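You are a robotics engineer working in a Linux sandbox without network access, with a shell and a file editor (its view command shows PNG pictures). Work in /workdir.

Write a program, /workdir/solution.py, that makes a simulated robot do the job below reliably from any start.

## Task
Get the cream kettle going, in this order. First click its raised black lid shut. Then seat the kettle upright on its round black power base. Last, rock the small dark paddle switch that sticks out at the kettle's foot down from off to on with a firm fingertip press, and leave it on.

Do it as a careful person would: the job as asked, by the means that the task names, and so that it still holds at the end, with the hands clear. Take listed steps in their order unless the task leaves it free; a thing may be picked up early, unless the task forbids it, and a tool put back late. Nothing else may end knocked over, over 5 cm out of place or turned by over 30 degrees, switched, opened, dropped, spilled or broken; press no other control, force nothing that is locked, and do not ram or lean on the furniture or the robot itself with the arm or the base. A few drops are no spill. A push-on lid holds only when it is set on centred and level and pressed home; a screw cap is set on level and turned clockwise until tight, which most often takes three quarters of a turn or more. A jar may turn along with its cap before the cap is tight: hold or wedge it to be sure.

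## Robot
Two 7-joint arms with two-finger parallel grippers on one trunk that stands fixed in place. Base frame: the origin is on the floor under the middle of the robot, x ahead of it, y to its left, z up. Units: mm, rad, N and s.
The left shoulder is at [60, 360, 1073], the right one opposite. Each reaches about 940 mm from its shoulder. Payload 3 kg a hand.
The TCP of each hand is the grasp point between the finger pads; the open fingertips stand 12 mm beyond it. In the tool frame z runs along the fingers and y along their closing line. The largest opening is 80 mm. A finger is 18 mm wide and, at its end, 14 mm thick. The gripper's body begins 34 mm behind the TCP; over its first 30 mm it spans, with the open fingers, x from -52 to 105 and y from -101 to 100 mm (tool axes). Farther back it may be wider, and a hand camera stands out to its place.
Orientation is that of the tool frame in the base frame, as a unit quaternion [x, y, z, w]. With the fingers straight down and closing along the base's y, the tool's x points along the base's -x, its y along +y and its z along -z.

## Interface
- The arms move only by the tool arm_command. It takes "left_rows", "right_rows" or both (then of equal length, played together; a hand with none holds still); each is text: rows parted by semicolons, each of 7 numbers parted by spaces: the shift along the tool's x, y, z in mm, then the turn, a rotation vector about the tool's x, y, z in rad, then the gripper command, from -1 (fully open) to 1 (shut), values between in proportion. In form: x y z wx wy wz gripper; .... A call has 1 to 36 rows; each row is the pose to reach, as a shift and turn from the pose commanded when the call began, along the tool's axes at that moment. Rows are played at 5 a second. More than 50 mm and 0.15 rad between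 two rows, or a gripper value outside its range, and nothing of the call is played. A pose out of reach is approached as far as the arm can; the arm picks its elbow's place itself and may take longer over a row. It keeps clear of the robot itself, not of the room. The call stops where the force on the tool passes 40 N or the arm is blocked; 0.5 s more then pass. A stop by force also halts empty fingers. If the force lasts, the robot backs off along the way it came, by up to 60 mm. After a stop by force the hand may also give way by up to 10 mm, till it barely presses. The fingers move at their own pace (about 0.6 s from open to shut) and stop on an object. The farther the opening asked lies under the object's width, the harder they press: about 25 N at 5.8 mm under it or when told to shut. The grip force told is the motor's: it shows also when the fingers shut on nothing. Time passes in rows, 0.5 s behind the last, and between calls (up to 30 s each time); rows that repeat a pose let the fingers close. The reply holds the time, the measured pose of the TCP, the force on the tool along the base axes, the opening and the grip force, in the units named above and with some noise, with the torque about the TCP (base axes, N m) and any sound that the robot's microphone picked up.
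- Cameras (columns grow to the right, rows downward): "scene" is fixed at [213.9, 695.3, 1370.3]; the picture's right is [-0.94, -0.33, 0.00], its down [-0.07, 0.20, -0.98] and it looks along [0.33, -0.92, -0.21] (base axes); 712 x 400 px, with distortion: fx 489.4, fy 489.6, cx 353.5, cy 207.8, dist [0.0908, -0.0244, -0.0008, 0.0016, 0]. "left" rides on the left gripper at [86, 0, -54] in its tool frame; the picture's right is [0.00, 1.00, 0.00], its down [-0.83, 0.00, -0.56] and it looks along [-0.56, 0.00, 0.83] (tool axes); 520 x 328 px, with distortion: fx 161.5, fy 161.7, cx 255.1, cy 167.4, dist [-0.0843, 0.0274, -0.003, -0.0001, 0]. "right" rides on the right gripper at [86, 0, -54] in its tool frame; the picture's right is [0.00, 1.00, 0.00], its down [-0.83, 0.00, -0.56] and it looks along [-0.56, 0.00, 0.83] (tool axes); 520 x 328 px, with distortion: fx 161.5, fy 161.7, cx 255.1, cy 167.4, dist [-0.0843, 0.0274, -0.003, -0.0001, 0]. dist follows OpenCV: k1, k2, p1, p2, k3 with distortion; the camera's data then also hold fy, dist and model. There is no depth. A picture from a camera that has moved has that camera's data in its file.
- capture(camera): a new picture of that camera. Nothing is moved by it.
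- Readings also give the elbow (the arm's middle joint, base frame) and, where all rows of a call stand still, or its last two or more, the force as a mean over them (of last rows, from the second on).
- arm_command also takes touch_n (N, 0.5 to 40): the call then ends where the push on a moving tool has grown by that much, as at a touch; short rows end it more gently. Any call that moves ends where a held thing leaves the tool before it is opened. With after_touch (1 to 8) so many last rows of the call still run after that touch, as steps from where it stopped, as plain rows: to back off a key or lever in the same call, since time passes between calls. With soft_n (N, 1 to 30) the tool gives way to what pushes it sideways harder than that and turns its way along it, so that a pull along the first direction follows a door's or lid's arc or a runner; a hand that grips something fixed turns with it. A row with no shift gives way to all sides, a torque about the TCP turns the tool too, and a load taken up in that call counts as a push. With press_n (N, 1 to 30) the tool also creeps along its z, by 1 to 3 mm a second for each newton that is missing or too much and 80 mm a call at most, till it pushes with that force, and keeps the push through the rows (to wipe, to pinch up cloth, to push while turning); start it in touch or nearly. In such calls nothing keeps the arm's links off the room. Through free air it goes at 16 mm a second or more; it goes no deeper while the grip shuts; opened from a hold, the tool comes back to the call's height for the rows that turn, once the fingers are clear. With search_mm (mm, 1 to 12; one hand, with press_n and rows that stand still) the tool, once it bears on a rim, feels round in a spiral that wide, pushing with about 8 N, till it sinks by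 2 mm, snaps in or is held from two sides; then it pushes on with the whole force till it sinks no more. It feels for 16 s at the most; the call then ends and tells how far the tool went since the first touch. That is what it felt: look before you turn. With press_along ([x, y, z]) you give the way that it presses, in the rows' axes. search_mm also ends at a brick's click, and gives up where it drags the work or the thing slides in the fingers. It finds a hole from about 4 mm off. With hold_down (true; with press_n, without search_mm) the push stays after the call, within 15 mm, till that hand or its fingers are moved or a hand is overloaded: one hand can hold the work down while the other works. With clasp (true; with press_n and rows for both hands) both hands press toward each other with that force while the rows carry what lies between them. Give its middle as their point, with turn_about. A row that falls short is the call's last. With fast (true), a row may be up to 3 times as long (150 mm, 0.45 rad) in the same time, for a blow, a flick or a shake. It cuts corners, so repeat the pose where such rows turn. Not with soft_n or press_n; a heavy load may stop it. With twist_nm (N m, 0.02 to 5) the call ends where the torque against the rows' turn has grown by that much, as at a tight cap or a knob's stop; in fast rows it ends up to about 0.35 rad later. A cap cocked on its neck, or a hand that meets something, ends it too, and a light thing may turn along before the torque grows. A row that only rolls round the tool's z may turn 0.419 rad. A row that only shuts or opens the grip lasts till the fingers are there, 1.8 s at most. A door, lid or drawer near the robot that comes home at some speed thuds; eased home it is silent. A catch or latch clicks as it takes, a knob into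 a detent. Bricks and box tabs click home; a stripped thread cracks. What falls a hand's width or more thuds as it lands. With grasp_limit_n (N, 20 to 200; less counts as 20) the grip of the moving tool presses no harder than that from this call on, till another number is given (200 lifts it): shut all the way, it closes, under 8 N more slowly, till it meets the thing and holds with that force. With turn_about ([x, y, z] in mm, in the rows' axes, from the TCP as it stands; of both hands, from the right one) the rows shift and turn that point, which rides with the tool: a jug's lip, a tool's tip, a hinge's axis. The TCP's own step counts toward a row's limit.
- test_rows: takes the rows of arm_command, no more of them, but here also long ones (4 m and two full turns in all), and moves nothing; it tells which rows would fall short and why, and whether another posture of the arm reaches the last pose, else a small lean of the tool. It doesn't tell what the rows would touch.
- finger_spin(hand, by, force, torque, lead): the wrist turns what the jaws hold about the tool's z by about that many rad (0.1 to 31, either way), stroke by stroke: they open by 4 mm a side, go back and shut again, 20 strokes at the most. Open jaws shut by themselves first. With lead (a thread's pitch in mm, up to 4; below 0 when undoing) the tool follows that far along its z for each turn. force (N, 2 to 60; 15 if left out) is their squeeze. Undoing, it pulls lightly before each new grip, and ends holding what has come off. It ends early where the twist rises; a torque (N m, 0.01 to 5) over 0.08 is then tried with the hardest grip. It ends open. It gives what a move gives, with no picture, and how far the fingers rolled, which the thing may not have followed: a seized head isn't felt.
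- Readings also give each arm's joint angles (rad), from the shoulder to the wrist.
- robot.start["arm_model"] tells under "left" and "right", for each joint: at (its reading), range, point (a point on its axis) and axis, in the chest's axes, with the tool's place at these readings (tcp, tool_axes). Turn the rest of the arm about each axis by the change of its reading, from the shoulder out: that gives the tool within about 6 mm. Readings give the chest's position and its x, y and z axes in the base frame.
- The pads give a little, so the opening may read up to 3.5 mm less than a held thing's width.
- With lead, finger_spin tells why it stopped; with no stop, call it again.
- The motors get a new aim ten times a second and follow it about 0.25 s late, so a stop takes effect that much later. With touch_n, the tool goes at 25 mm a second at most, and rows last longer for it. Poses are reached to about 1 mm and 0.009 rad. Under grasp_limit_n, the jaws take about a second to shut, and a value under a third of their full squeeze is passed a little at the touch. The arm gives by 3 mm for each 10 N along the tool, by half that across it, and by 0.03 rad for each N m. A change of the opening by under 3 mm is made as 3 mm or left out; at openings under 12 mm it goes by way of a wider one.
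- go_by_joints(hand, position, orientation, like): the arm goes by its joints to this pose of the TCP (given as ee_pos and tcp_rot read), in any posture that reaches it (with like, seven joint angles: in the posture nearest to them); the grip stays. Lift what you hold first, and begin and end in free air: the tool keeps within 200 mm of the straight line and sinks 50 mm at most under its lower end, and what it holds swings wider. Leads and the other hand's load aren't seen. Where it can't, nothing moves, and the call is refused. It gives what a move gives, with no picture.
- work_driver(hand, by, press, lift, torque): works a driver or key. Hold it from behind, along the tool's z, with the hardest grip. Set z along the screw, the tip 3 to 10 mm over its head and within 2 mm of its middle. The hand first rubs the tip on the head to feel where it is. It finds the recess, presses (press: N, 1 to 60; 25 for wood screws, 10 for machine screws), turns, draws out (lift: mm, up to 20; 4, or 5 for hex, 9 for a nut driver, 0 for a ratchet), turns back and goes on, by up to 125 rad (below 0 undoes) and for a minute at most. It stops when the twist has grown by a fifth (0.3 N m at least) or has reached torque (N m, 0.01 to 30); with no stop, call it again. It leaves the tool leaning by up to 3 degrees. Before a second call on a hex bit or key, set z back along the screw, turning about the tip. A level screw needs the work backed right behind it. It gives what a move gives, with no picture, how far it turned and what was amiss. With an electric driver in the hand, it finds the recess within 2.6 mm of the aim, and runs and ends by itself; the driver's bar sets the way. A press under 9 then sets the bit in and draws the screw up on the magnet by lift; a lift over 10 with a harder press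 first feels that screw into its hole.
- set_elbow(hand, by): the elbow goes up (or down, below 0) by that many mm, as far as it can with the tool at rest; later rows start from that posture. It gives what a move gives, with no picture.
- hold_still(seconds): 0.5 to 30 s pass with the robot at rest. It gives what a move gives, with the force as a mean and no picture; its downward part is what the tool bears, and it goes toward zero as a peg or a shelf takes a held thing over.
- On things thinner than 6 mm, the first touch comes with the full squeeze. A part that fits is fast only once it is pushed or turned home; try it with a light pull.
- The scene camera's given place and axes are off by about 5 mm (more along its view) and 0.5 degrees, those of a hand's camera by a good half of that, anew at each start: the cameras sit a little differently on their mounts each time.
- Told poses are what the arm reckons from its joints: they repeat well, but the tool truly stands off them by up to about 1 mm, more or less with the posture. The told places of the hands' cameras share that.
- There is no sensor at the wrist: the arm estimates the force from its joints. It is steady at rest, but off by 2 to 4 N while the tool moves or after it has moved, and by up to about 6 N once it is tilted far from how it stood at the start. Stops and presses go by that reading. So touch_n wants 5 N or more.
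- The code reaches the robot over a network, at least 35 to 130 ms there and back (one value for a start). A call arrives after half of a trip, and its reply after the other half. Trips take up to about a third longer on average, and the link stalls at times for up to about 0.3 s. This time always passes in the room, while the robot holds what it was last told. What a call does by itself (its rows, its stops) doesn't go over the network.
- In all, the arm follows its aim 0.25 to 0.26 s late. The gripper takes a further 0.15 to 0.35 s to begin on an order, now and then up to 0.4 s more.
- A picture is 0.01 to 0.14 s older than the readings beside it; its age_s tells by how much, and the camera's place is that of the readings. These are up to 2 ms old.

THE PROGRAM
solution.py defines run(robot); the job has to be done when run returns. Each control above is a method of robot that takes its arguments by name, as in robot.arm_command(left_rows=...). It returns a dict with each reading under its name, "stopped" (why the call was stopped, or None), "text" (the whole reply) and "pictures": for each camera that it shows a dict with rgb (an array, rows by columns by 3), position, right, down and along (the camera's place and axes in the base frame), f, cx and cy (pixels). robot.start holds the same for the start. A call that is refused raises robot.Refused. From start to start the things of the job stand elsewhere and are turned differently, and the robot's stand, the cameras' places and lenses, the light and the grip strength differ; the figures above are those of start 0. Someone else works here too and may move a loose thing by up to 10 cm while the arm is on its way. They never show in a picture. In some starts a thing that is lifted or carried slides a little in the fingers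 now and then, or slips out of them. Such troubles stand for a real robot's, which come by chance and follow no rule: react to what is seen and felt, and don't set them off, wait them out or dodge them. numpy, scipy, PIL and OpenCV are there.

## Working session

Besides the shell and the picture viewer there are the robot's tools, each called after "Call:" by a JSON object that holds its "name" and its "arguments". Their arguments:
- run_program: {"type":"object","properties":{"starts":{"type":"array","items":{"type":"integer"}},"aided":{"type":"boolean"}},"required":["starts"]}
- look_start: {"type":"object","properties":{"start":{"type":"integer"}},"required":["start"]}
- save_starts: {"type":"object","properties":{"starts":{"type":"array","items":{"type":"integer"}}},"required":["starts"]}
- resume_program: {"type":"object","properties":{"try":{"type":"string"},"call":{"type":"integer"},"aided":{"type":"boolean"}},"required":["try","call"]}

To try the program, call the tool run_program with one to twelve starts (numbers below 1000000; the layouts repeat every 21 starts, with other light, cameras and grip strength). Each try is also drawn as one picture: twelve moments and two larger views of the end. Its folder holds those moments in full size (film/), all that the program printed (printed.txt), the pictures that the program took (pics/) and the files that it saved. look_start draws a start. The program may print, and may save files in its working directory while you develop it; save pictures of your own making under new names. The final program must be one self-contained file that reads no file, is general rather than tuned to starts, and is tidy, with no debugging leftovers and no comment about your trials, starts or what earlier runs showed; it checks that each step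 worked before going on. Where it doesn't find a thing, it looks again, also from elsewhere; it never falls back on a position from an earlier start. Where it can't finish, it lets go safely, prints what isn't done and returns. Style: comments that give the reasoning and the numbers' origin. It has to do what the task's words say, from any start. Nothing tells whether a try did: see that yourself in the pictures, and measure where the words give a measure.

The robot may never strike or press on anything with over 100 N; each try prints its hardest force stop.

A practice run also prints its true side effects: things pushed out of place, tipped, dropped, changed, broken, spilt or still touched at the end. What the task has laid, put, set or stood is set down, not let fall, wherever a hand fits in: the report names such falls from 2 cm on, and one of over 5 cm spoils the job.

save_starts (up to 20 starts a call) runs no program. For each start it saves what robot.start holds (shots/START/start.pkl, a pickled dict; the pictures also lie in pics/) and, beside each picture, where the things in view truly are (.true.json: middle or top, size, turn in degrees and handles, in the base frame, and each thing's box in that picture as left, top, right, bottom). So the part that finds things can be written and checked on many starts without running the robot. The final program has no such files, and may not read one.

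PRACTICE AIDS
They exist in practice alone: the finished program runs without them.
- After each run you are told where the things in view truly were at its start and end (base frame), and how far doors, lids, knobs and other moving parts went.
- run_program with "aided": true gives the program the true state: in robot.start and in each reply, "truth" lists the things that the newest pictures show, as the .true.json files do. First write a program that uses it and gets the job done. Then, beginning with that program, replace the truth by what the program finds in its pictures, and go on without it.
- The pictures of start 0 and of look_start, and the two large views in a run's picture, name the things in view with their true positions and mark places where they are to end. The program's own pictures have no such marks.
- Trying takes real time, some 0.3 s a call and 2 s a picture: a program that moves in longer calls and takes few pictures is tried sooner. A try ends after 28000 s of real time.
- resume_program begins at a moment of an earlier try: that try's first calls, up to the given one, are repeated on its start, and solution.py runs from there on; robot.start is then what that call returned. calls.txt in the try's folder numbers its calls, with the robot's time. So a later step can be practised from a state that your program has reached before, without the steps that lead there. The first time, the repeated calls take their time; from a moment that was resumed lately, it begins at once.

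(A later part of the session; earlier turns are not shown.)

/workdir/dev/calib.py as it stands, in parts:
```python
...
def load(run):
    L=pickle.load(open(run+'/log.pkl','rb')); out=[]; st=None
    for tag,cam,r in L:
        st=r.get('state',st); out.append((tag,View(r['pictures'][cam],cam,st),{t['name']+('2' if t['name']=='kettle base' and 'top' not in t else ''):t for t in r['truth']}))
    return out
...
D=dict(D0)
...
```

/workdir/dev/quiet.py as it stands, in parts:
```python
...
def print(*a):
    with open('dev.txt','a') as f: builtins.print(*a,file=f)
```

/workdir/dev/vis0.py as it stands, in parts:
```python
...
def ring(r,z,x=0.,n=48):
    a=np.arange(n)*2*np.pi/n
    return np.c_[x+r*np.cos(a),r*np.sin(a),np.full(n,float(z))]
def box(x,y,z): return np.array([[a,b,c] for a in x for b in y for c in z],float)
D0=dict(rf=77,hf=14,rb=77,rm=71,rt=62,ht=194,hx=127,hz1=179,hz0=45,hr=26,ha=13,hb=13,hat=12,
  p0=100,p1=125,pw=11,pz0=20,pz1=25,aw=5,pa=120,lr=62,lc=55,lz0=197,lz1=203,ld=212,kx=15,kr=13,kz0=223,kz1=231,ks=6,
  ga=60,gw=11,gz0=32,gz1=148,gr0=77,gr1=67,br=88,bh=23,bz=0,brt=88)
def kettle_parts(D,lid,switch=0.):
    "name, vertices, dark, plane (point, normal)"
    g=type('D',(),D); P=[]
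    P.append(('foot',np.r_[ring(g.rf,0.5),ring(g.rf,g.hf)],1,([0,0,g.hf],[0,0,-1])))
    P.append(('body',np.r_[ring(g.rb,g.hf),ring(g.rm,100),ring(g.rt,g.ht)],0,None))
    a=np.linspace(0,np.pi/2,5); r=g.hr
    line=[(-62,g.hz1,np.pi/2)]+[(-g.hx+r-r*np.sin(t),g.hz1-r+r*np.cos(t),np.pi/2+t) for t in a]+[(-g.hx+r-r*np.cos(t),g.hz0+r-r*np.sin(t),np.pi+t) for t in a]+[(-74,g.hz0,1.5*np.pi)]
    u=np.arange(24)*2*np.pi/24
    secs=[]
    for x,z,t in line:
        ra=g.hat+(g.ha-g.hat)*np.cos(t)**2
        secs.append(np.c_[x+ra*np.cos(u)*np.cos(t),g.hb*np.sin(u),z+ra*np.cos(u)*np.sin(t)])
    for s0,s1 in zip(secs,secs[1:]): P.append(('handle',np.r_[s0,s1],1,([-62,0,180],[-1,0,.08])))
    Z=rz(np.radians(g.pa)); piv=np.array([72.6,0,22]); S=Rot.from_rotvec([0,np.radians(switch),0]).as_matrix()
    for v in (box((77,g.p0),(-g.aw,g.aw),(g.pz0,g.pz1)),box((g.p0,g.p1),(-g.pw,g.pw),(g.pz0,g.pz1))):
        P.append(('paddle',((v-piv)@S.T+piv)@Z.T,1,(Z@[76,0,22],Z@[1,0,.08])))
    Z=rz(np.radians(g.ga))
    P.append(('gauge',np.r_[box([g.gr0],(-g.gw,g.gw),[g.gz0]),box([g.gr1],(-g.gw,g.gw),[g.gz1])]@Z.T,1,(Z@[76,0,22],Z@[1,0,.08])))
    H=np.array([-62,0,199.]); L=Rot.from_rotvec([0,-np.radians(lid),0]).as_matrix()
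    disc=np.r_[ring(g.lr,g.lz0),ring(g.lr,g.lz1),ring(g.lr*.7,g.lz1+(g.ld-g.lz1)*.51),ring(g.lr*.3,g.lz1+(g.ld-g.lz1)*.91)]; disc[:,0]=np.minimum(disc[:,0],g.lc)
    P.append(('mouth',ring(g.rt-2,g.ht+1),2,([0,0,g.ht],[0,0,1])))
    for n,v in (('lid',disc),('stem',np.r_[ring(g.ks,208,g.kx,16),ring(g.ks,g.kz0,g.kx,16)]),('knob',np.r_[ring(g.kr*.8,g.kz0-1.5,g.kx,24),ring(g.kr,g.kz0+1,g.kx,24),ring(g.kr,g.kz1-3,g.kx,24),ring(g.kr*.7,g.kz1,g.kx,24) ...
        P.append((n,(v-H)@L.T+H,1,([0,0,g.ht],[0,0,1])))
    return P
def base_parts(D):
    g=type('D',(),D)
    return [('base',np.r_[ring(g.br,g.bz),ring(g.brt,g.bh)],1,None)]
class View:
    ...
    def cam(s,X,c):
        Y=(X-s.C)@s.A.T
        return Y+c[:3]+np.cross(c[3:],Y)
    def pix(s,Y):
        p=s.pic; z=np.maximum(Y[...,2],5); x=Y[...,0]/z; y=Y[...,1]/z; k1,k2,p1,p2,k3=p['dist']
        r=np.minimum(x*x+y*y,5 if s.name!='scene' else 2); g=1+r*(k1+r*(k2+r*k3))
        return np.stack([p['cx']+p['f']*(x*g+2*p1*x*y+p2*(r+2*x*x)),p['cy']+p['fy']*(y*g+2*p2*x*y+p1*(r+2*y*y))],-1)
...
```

View /workdir/m.png

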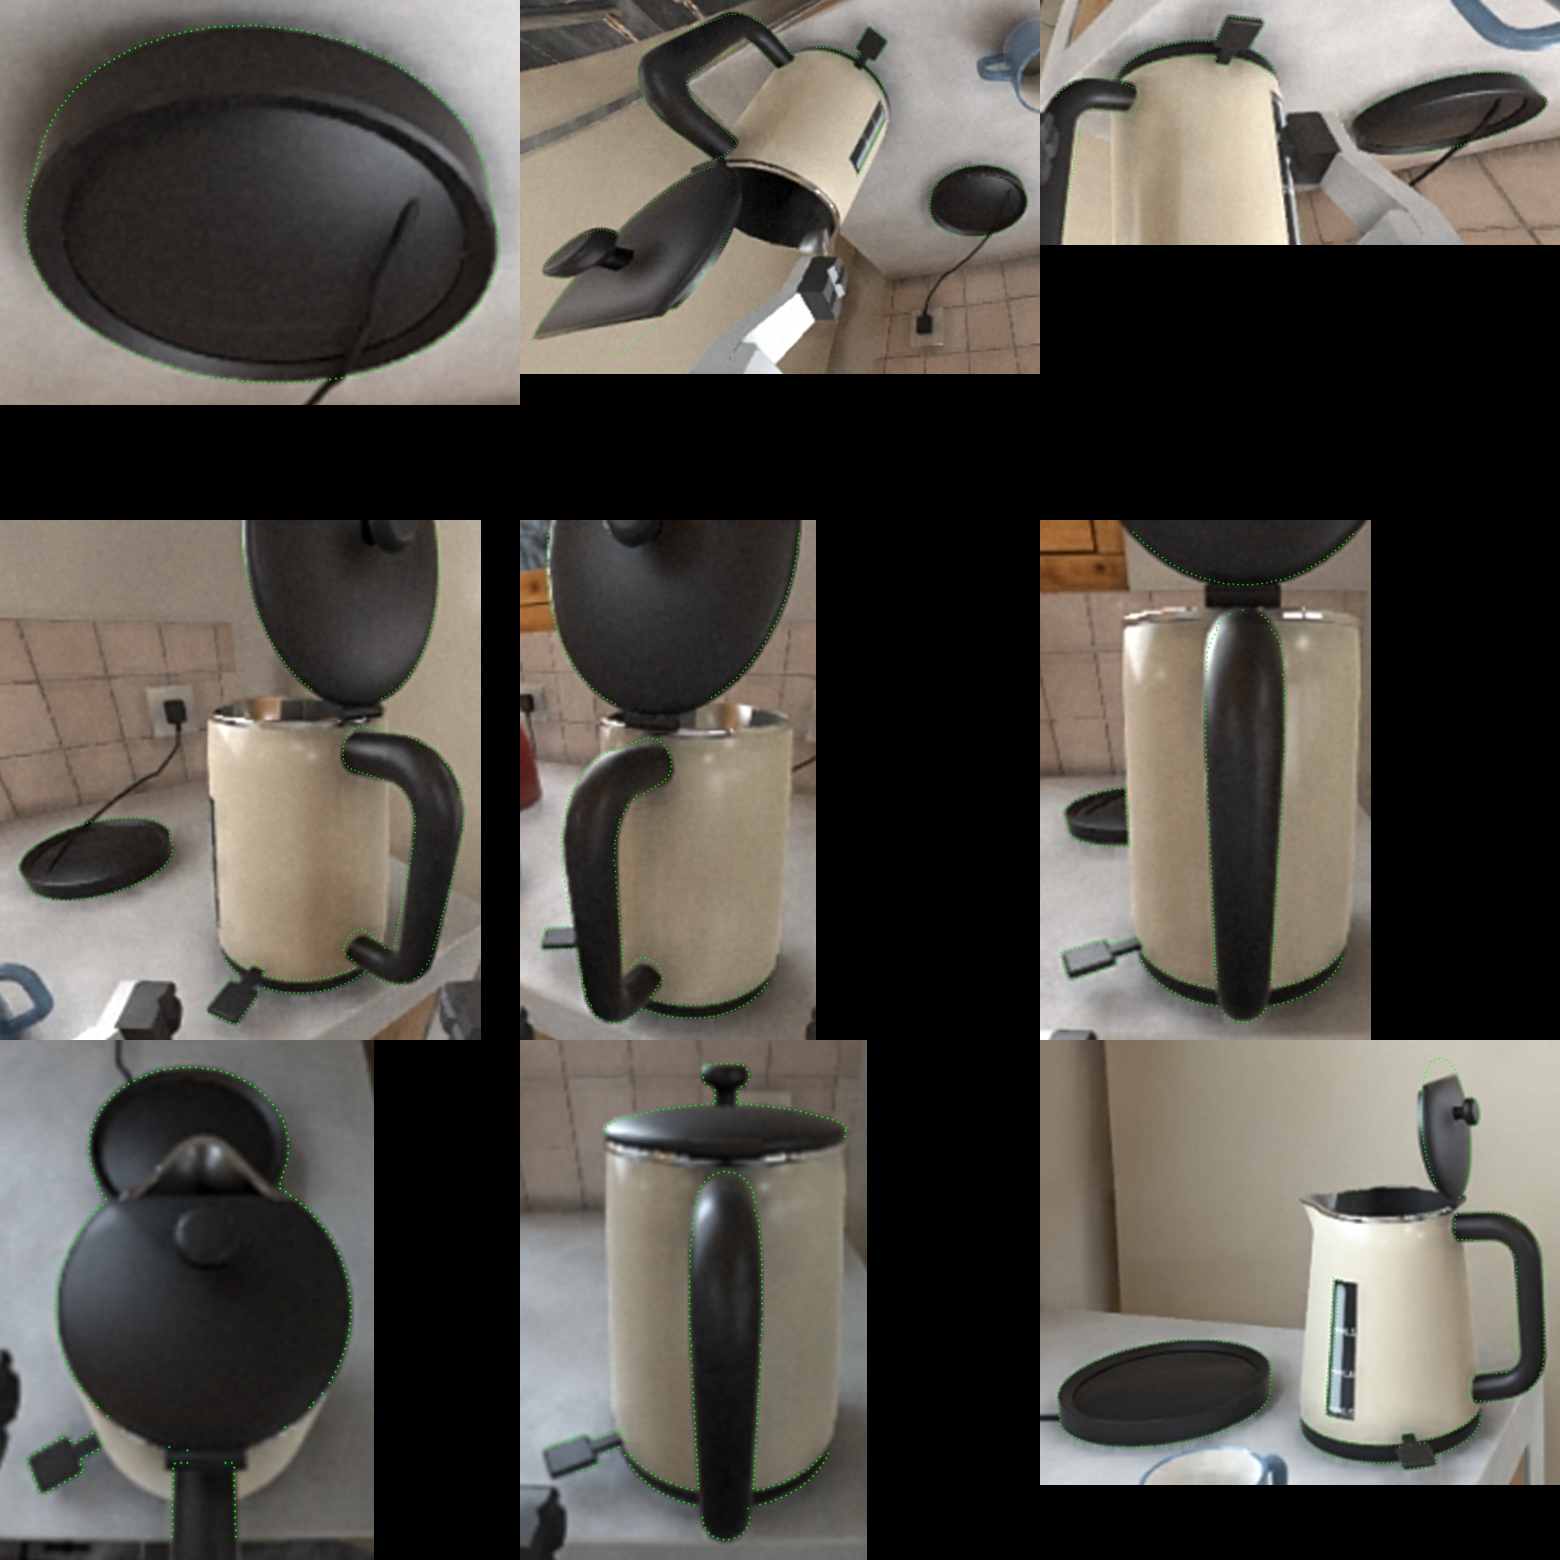

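```bash
cd /workdir; python3 - <<'E'
s=open('dev/vis0.py').read()
a=s.index("    a=np.linspace(0,np.pi/2,5); r=g.hr"); b=s.index("    for s0,s1 in zip(secs")
s=s[:a]+'''    u=np.arange(24)*2*np.pi/24; secs=[]
    for k,t in enumerate(HT):
        t=np.radians(t); x,z=HC[k]; o=D['ho%d'%k]; ra=D['ha%d'%k]; rb=D['hb%d'%k]
        secs.append(np.c_[x+(o+ra*np.cos(u))*np.cos(t),rb*np.sin(u),z+(o+ra*np.cos(u))*np.sin(t)])
'''+s[b:]
s=s.replace("def kettle_parts(","""HT=[90,90,120,150,180,180,180,210,240,270,270]
HC=[(-61,179),(-95,179),(-110,175),(-121,164),(-125,149),(-125,109),(-125,69),(-121,54),(-110,43),(-95,39),(-74,39)]
D0.update(rf=78,hf=16,rb=78,p0=97,p1=126,pw=12.5,pz0=20,pz1=23.5,lr=59,lc=38,lz1=201,ld=209,kx=12,kr=11.5,kz0=218,kz1=226,ks=5.5,ga=63,gw=10,gz1=145,gr1=66,br=90,brt=90,bh=22,brm=90,lx=0)
for k in ('hx','hz1','hz0','hr','ha','hb','hat'): del D0[k]
for k in range(11): D0.update({'ho%d'%k:0,'ha%d'%k:12,'hb%d'%k:11.5})
def kettle_parts(""")
s=s.replace("np.r_[ring(g.br,g.bz),ring(g.brt,g.bh)]","np.r_[ring(g.br,g.bz),ring(g.brm,4),ring(g.brt,g.bh)]")
s=s.replace("disc[:,0]=np.minimum(disc[:,0],g.lc)","disc[:,0]=np.minimum(disc[:,0]+g.lx,g.lc)")
s=s.replace("    P.append(('mouth'","    P.append(('hinge',box((-68,-56),(-16,16),(192,203)),2,([0,0,g.ht],[0,0,1])))\n    P.append(('spout',np.r_[box([40],(-38,38),[196]),box([78],(-8,8),[198]),box([60],(-8,8),[170])],2,([61,0,170],[1,0,1])))\n    P.append(('mouth'")
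s=s.replace("ring(g.rt-2,g.ht+1),2","np.r_[ring(g.rt+.5,g.ht-2),ring(g.rt,g.ht+2)],2")
s=s.replace("P.append(('mouth',np.r_[ring(g.rt+.5,g.ht-2),ring(g.rt,g.ht+2)],2","P.append(('mouth',ring(g.rt,g.ht+1),2")
open('dev/vis0.py','w').write(s)
E
export OMP_NUM_THREADS=1 OPENBLAS_NUM_THREADS=1; python3 dev/calib.py >/dev/null; python3 dev/calib.py c
```

```text
{'base': (2402, 0.21), 'foot': (763, 0.22), 'body': (776, 0.2), 'handle': (3487, 0.24), 'paddle': (1083, 0.21), 'gauge': (354, 0.29), 'lid': (2142, 0.35), 'knob': (224, 0.45), 'stem': (45, 0.14)} -0.0822337901543887
{'rf': 77.8, 'hf': 15.9, 'rb': 78.9, 'rm': 71.0, 'rt': 62.0, 'ht': 194.0, 'p0': 97.1, 'p1': 126.2, 'pw': 12.5, 'pz0': 19.5, 'pz1': 22.9, 'aw': 5.1, 'pa': 120.0, 'lr': 58.6, 'lc': 40.3, 'lz0': 197.0, 'lz1': 200.6, 'ld': 207.8, 'kx': 11.4, 'kr': 11.3, 'kz0': 217.5, 'kz1': 225.8, 'ks': 5.4, 'ga': 68.4, 'gw': 2.9, 'gz0': 32.3, 'gz1': 143.3, 'gr0': 76.4, 'gr1': 63.8, 'br': 89.2, 'bh': 21.5, 'bz': 0.0, 'brt': 90.0, 'brm': 88.7, 'lx': -1.6, 'ho0': -2.7, 'ha0': 11.6, 'hb0': 11.6, 'ho1': 0.4, 'ha1': 11.8, 'hb1': 11.5, 'ho2': -0.1, 'ha2': 12.1, 'hb2': 11.6, 'ho3': -1.9, 'ha3': 11.9, 'hb3': 11.7, 'ho4': -3.1, 'ha4': 11.6, 'hb4': 11.6, 'ho5': -0.6, 'ha5': 10.9, 'hb5': 11.1, 'ho6': 1.7, 'ha6': 10.8, 'hb6': 10.5, 'ho7': -0.2, 'ha7': 11.2, 'hb7': 11.2, 'ho8': -1.1, 'ha8': 11.3, 'hb8': 12.2, 'ho9': -1.2, 'ha9': 12.0, 'hb9': 11.4, 'ho10': 4.9, 'ha10': 11.5, 'hb10': 9.7}
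runs/007_start4 [ 0.69 -0.97 -0.26 -0.02  0.08 -0.1 ] [ 0.08  0.01  2.71 -0.1  -0.03 -0.1 ]
runs/007_start16 [ 1.64  2.24  5.58 -0.16 -0.05  0.03] [-2.65  1.02  0.34  0.17  0.5  -0.47]
runs/009_start22 [ 0.54  1.15  2.4  -0.22 -0.15  0.02] [-1.54 -0.22  1.51 -0.15 -0.45 -0.13]
runs/009_start43 [-0.99 -3.    5.64 -0.03  0.01  0.24] [0. 0. 0. 0. 0. 0.]
runs/009_start64 [-1.64  0.41  1.04 -0.03 -0.12 -0.13] [0. 0. 0. 0. 0. 0.]
runs/009_start14 [-1.1  -0.08  7.02  0.2  -0.47 -0.07] [-0.6  -1.87  8.5  -0.17  0.19  0.07]
runs/009_start35 [-2.38 -1.68 -1.91 -0.03 -0.17 -0.12] [-0.28 -1.31 -1.31 -0.07  0.14  0.27]
runs/009_start15 [-0.6   2.41 -2.77  0.13 -0.24 -0.2 ] [ 0.51 -2.09  0.23  0.15  0.   -0.12]
runs/009_start36 [ 0.69 -0.64  2.79  0.09 -0.36  0.12] [ 2.47 -1.74  2.2   0.17 -0.02  0.19]
runs/009_start7 [ 0.36  1.56  8.09 -0.29  0.02  0.03] [  0.58  -0.95 -12.53  -0.23  -0.05   0.27]
runs/009_start28 [ 1.22 -0.1   0.02  0.11  0.09 -0.46] [ 0.09 -1.54  3.18  0.21  0.2   0.18]
runs/009_start20 [-0.82 -5.11  0.66  0.23 -0.42  0.07] [-0.37  0.11 -0.3  -0.27 -0.04 -0.35]
```

```bash
cd /workdir; cat > dev/cues.py <<'E'
import sys,pickle; sys.path.insert(0,'dev')
from vis0 import *
np.set_printoptions(precision=2,suppress=True,linewidth=170)
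def cues(v):
    rgb=cv2.GaussianBlur(v.rgb.astype(np.float32),(0,0),1.0)+4
    g=np.stack(np.meshgrid(np.arange(400,1000,10.),np.arange(-400,800,10.),[920.]),-1).reshape(-1,3)
    q=v.pix(v.cam(g,np.zeros(6))).round().astype(int); H,W=rgb.shape[:2]
    q=q[(q[:,0]>=0)&(q[:,0]<W)&(q[:,1]>=0)&(q[:,1]<H)]; q=q[v.hand[q[:,1],q[:,0]]==0]
    c=rgb[q[:,1],q[:,0]]; l=c.mean(1); c=c[l>.6*np.percentile(l,90)]
    c=c[c[:,2]/c[:,0]>=np.median(c[:,2]/c[:,0])]
    white=np.median(c,0); n=rgb/white; lum=n.mean(2); r,g,b=np.moveaxis(n/lum[...,None],2,0)
    ramp=lambda x,a,b:np.clip((x-a)/(b-a),0,1)
    return white,dict(dark=ramp(lum,.5,.3)*ramp(np.ptp(n,axis=2),.2,.1),cream=ramp(r-b,.06,.14)*ramp(r-b,.6,.45)*ramp(lum,.3,.45),top=ramp(np.abs(r-b),.12,.06)*ramp(lum,.4,.55),blue=ramp(b-r,.15,.35)*ramp(lum,.12,.25),red=ramp(r-2*g+b,.35,.7))
T=[]
for s in (0,5,9,16,19,27):
    st=pickle.load(open(f'shots/{s}/start.pkl','rb')); row=[]
    for c in ('scene','left','right'):
        v=View(st['pictures'][c],c,st); w,C=cues(v); print(s,c,w,end='; ')
        im=np.zeros(v.rgb.shape)+[0,90,0]
        for k,col in dict(dark=(0,0,0),cream=(255,220,80),top=(255,255,255),blue=(0,80,255),red=(255,0,0)).items(): im=im*(1-C[k][...,None])+C[k][...,None]*col
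        row.append(cv2.resize(im.astype(np.uint8),(400,240),interpolation=cv2.INTER_AREA))
    T.append(np.hstack(row))
L=pickle.load(open('runs/009_start20/log.pkl','rb'))
T.append(np.hstack([cv2.resize(r['pictures'][c]['rgb'],(400,252)) for t,c,r in L if t in('lift','carry','back') and c=='left']))
cv2.imwrite('m.png',np.vstack(T)[...,::-1])
E
python3 dev/cues.py
```

```text
0 scene [188.36 187.8  189.  ]; 0 left [201.   208.38 211.6 ]; 0 right [241.34 243.02 243.91]; 5 scene [138.11 150.11 158.91]; 5 left [224.23 228.79 230.6 ]; 5 right [227.78 229.74 237.21]; 9 scene [166.86 164.75 162.19]; 9 left [193.26 193.67 192.37]; 9 right [205.61 210.46 218.34]; 16 scene [158.33 152.86 150.97]; 16 left [193.7  198.34 201.85]; 16 right [204.55 208.42 214.43]; 19 scene [177.28 182.46 190.34]; 19 left [230.68 228.7  229.77]; 19 right [201.45 210.32 219.72]; 27 scene [125.97 131.18 134.63]; 27 left [152.02 152.98 155.12]; 27 right [192.67 190.66 179.54]; 
```

View /workdir/m.png

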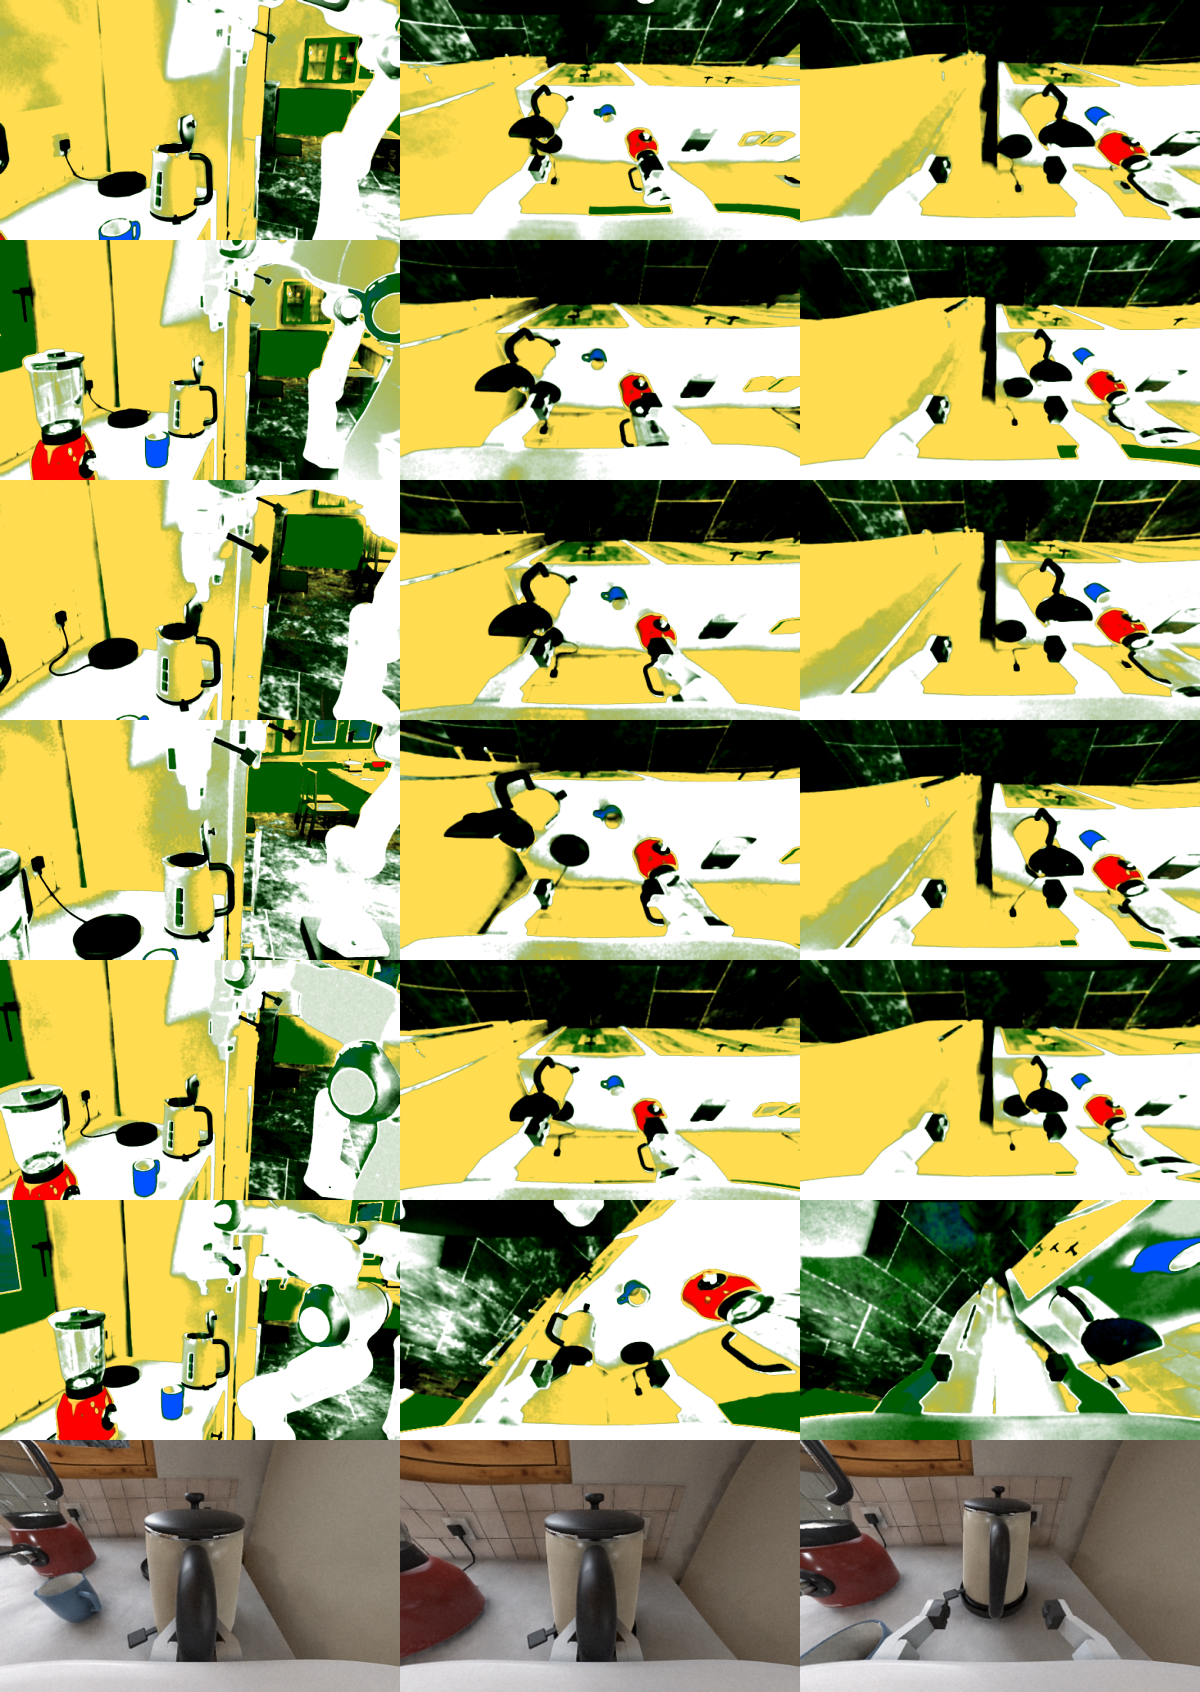

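```bash
cd /workdir; ls; ls dev runs shots | head -120; cat dev/lib0.py dev/e6.py dev/kin.py
```

```text
dev
m.png
m_hand.png
m_scene0.png
m_scene1.png
m_scene2.png
m_zoom.png
pics
runs
shots
solution.py
start0
summ.py
dev:
calib.py
cues.py
dims.pkl
e1.py
e2.py
e3.py
e4.py
e5.py
e6.py
kin.py
lib0.py
mont.py
quiet.py
vis0.py

runs:
003_start11
004_start11
005_start11
006_start11
007_start16
007_start4
008_start1
009_start14
009_start15
009_start20
009_start22
009_start28
009_start35
009_start36
009_start43
009_start64
009_start7

shots:
0
1
10
11
12
13
14
15
16
17
18
19
2
20
21
22
23
24
25
26
27
28
29
3
30
31
32
33
34
35
36
37
38
39
4
5
6
7
8
9
import numpy as np, pickle, json
from scipy.spatial.transform import Rotation as Rot
np.set_printoptions(precision=2, suppress=True, linewidth=160)
UP=np.array([0,0,1.])
def unit(v): v=np.asarray(v,float); return v/np.linalg.norm(v)
def hdir(a): return np.array([np.cos(a),np.sin(a),0.])
def tool_R(heading,pitch,cam_up=False,roll=0.):
    "fingers point along heading, pitch below the horizon"
    z=np.cos(pitch)*hdir(heading)-np.sin(pitch)*UP
    y=hdir(heading+np.pi/2)
    if cam_up: y=-y
    R=np.column_stack([np.cross(y,z),y,z])
    return R@Rot.from_rotvec([0,0,roll]).as_matrix()
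class Bot:
    def __init__(s,robot):
        s.r=robot; s.last=robot.start; s.grip={'left':-1.,'right':-1.}; s.log=[]
    def pose(s,h):
        return np.array(s.last[h+'_ee_pos'],float),Rot.from_quat(s.last[h+'_tcp_rot']).as_matrix()
    def rows(s,h,way,step=40,turn=0.12,grip=None,hold=0):
        p0,R0=s.pose(h); p,R=p0,R0; out=[]
        g=s.grip[h] if grip is None else grip
        for q,Q in way:
            q=np.asarray(q,float); Q=R if Q is None else Q
            w=Rot.from_matrix(R.T@Q).as_rotvec()
            n=max(1,int(np.ceil(max(np.linalg.norm(q-p)/step,np.linalg.norm(w)/turn))))
            for i in range(1,n+1):
                out.append((p+(q-p)*i/n,R@Rot.from_rotvec(w*i/n).as_matrix()))
            p,R=q,Q
        out+= [out[-1]]*hold
        return out,g
    def text(s,h,poses,g):
        p0,R0=s.pose(h)
        return ';'.join(' '.join('%.4f'%v for v in [*(R0.T@(p-p0)),*Rot.from_matrix(R0.T@R).as_rotvec(),g]) for p,R in poses)
    def move(s,h,way,step=40,turn=0.12,grip=None,hold=0,tag='',**kw):
        poses,g=s.rows(h,way,step,turn,grip,hold); s.grip[h]=g
        for i in range(0,len(poses),36):
            s.last=s.r.arm_command(**{h+'_rows':s.text(h,poses[i:i+36],g)},**kw)
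            if s.last['stopped']: break
        s.show(h,tag,poses[-1])
        return s.last
    def show(s,h,tag='',tgt=None):
        L=s.last; p,R=s.pose(h)
        e='' if tgt is None else 'err %s %.3f'%(p-tgt[0],np.linalg.norm(Rot.from_matrix(R.T@tgt[1]).as_rotvec()))
        print(f"[{tag}] t={L['time']} p={p} {e} F={L[h+'_force']} T={L[h+'_torque']} gap={L[h+'_finger_gap']} gf={L[h+'_gripper_force']} stop={L['stopped']}")
        ex=[l for l in L['text'].split('\n') if not l.startswith(('time','left','right','chest'))]
        if ex: print('    ',ex)
    def snap(s,cam,tag=''):
        r=s.r.capture(camera=cam)
        s.log.append((tag,cam,r)); pickle.dump(s.log,open('log.pkl','wb'))
        if 'truth' in r:
            for t in r['truth']:
                if t['name'] in ('kettle',): print('      ',tag,[v for k,v in t.items() if k in('centre','yaw','tilt','foot_top_z')])
        return r
def truth(r):
    T=r['truth']; T=T['things'] if isinstance(T,dict) else T
    return {t['name']:t for t in T}
def run(robot):
    b=Bot(robot); h='left'; d=np.radians; S={}
    def upd():
        for t in b.last['truth']:
            S[t['name']+('' if t['name']!='kettle base' or 'top' in t else '2')]=t
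    def kp():
        k=S['kettle']; hd=d(k['yaw'])+np.pi; hd=(hd+np.pi)%(2*np.pi)-np.pi; fw=hdir(hd); c=np.array(k['centre'])+31.5*fw; c[2]=k['foot_top_z'][0]
        return c,hd,fw
    def go(way,tag,cam=(),**kw):
        b.move(h,way,tag=tag,**kw); upd(); k=S['kettle']
        print('      K',k['centre'],k['yaw'],k['tilt'],k['foot_top_z'][0],'lid',S['kettle lid']['now'],'sw',S['kettle switch']['now'],'B',S['kettle base']['top'],S['kettle base']['yaw'])
        for cm in cam:
            r=robot.capture(camera=cm); r['state']={k:v for k,v in b.last.items() if k!='pictures'}; b.log.append((tag,cm,r)); pickle.dump(b.log,open('log.pkl','wb'))
        return b.last['stopped']
    upd(); c,hd,fw=kp()
    b.move('right',[([250,-330,1400],None)],tag='park')
    p=c+UP*380-fw*220
    go([(p,tool_R(hd,d(90),roll=1.5)),(p,tool_R(hd,d(90),True)),(c+UP*300-fw*190,tool_R(hd,d(40),True))],'behind',[h],turn=.14)
    c,hd,fw=kp(); R=tool_R(hd,d(40),True); hinge=c-62*fw+UP*199
    def knob(a,out): a=d(a); return hinge+(np.cos(a)*fw+np.sin(a)*UP)*77+(-np.sin(a)*fw+np.cos(a)*UP)*out-R[:,2]*8
    go([(knob(82,65),R)],'prelid',grip=1)
    go([(knob(a,40),R) for a in (82,70,55,40,25,10)]+[(knob(0,52),R)],'arc',step=12)
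    go([(knob(0,25),R)],'presslid',step=3,touch_n=8)
    go([(knob(0,90),R),(c+UP*290-fw*60,tool_R(hd,d(25),True))],'over',[h],grip=-1)
    go([(c+UP*280-fw*190,tool_R(hd,d(20),True)),(c+UP*140-fw*190,tool_R(hd,0,True))],'pre',[h])
    c,hd,fw=kp(); R=tool_R(hd,0,True); g=c+UP*140-fw*104
    go([(g,R)],'at',step=15)
    go([(g,R)],'g30',grip=0.2)
    for gr in (0.4,0.6,0.8,1.): go([(g,R)],'g',grip=gr)
    go([(g+UP*25,R)],'lift',[h],step=5,hold=2)
    go([(g+UP*45,R)],'lift',step=5,hold=2)
    B=np.array(S['kettle base']['top']); c,hd2,fw2=kp(); p,_=b.pose(h)
    go([(p+(B-c)*[.5,.5,0],R)],'half',step=15)
    B=np.array(S['kettle base']['top']); c,hd2,fw2=kp(); p,_=b.pose(h)
    go([(p+(B-c)*[1,1,0],R)],'carry',[h,'scene'],step=15,hold=2)
    B=np.array(S['kettle base']['top']); c,hd2,fw2=kp(); p,_=b.pose(h)
    go([(p+(B-c)*[1,1,0],R)],'fine',step=15,hold=2)
    p,_=b.pose(h)
    go([(np.r_[p[:2],937+140],R)],'down',step=4,hold=2)
    p,_=b.pose(h)
    go([(p,R)],'open',grip=-1)
    go([(p-fw*90,R)],'back',[h,'scene'],step=20)
    c,hd,fw=kp(); a=hd+d(120); out=hdir(a); pad=c+out*113+UP*26
    R=tool_R(a+np.pi+d(15),d(45))
    p=c-fw*300+UP*300
    go([(p,tool_R(hd,d(60),True)),(p,tool_R(hd-d(10),d(60),roll=1.5)),(p,tool_R(hd-d(20),d(60))),(pad+UP*150-R[:,2]*40,R)],'roll',turn=.14,grip=1)
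    tip=pad-R[:,2]*12+UP*6
    go([(tip+UP*25,R)],'presw',[h,'scene'])
    go([(tip-UP*20,R)],'press',step=2,touch_n=12)
    p,_=b.pose(h)
    go([(p+UP*25,R)],'off',[h,'scene'])
    go([(p+UP*150-R[:,2]*40,R)],'away')
import numpy as np
from scipy.spatial.transform import Rotation as Rot
class Chain:
    def __init__(s,start,h):
        m=start['arm_model'][h]; o=np.array(start['chest position']); A=np.array(start['chest axes']).T
        s.at=np.array(m['at']); s.lo,s.hi=np.array(m['range']).T
        s.pt=np.array(m['point'])@A.T+o; s.ax=np.array(m['axis'])@A.T; s.ax/=np.linalg.norm(s.ax,axis=1)[:,None]
        s.tcp=A@m['tcp']+o; s.R=A@np.array(m['tool_axes']).T
    def fk(s,q):
        n=len(q); R=np.tile(np.eye(3),(n,1,1)); t=np.zeros((n,3)); P=[];X=[]
        for j in range(7):
            P.append(R@s.pt[j]+t); X.append(R@s.ax[j])
            R=R@Rot.from_rotvec(np.outer(q[:,j]-s.at[j],s.ax[j])).as_matrix()
            t=P[-1]-R@s.pt[j]
        return R@s.tcp+t,R@s.R,np.stack(P,1),np.stack(X,1)
    def step(s,q,p,R,W=np.ones(7),lam=1e-4):
        tp,tR,P,X=s.fk(q)
        e=np.concatenate([(p-tp)/300,Rot.from_matrix(R@tR.transpose(0,2,1)).as_rotvec()],1)
        J=np.concatenate([np.cross(X,tp[:,None]-P)/300,X],2).transpose(0,2,1)
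        JW=J*W
        dq=(JW.transpose(0,2,1)@np.linalg.solve(JW@J.transpose(0,2,1)+lam*np.eye(6),e[...,None]))[...,0]
        return np.clip(q+dq,s.lo,s.hi),np.linalg.norm(e,axis=1)
```

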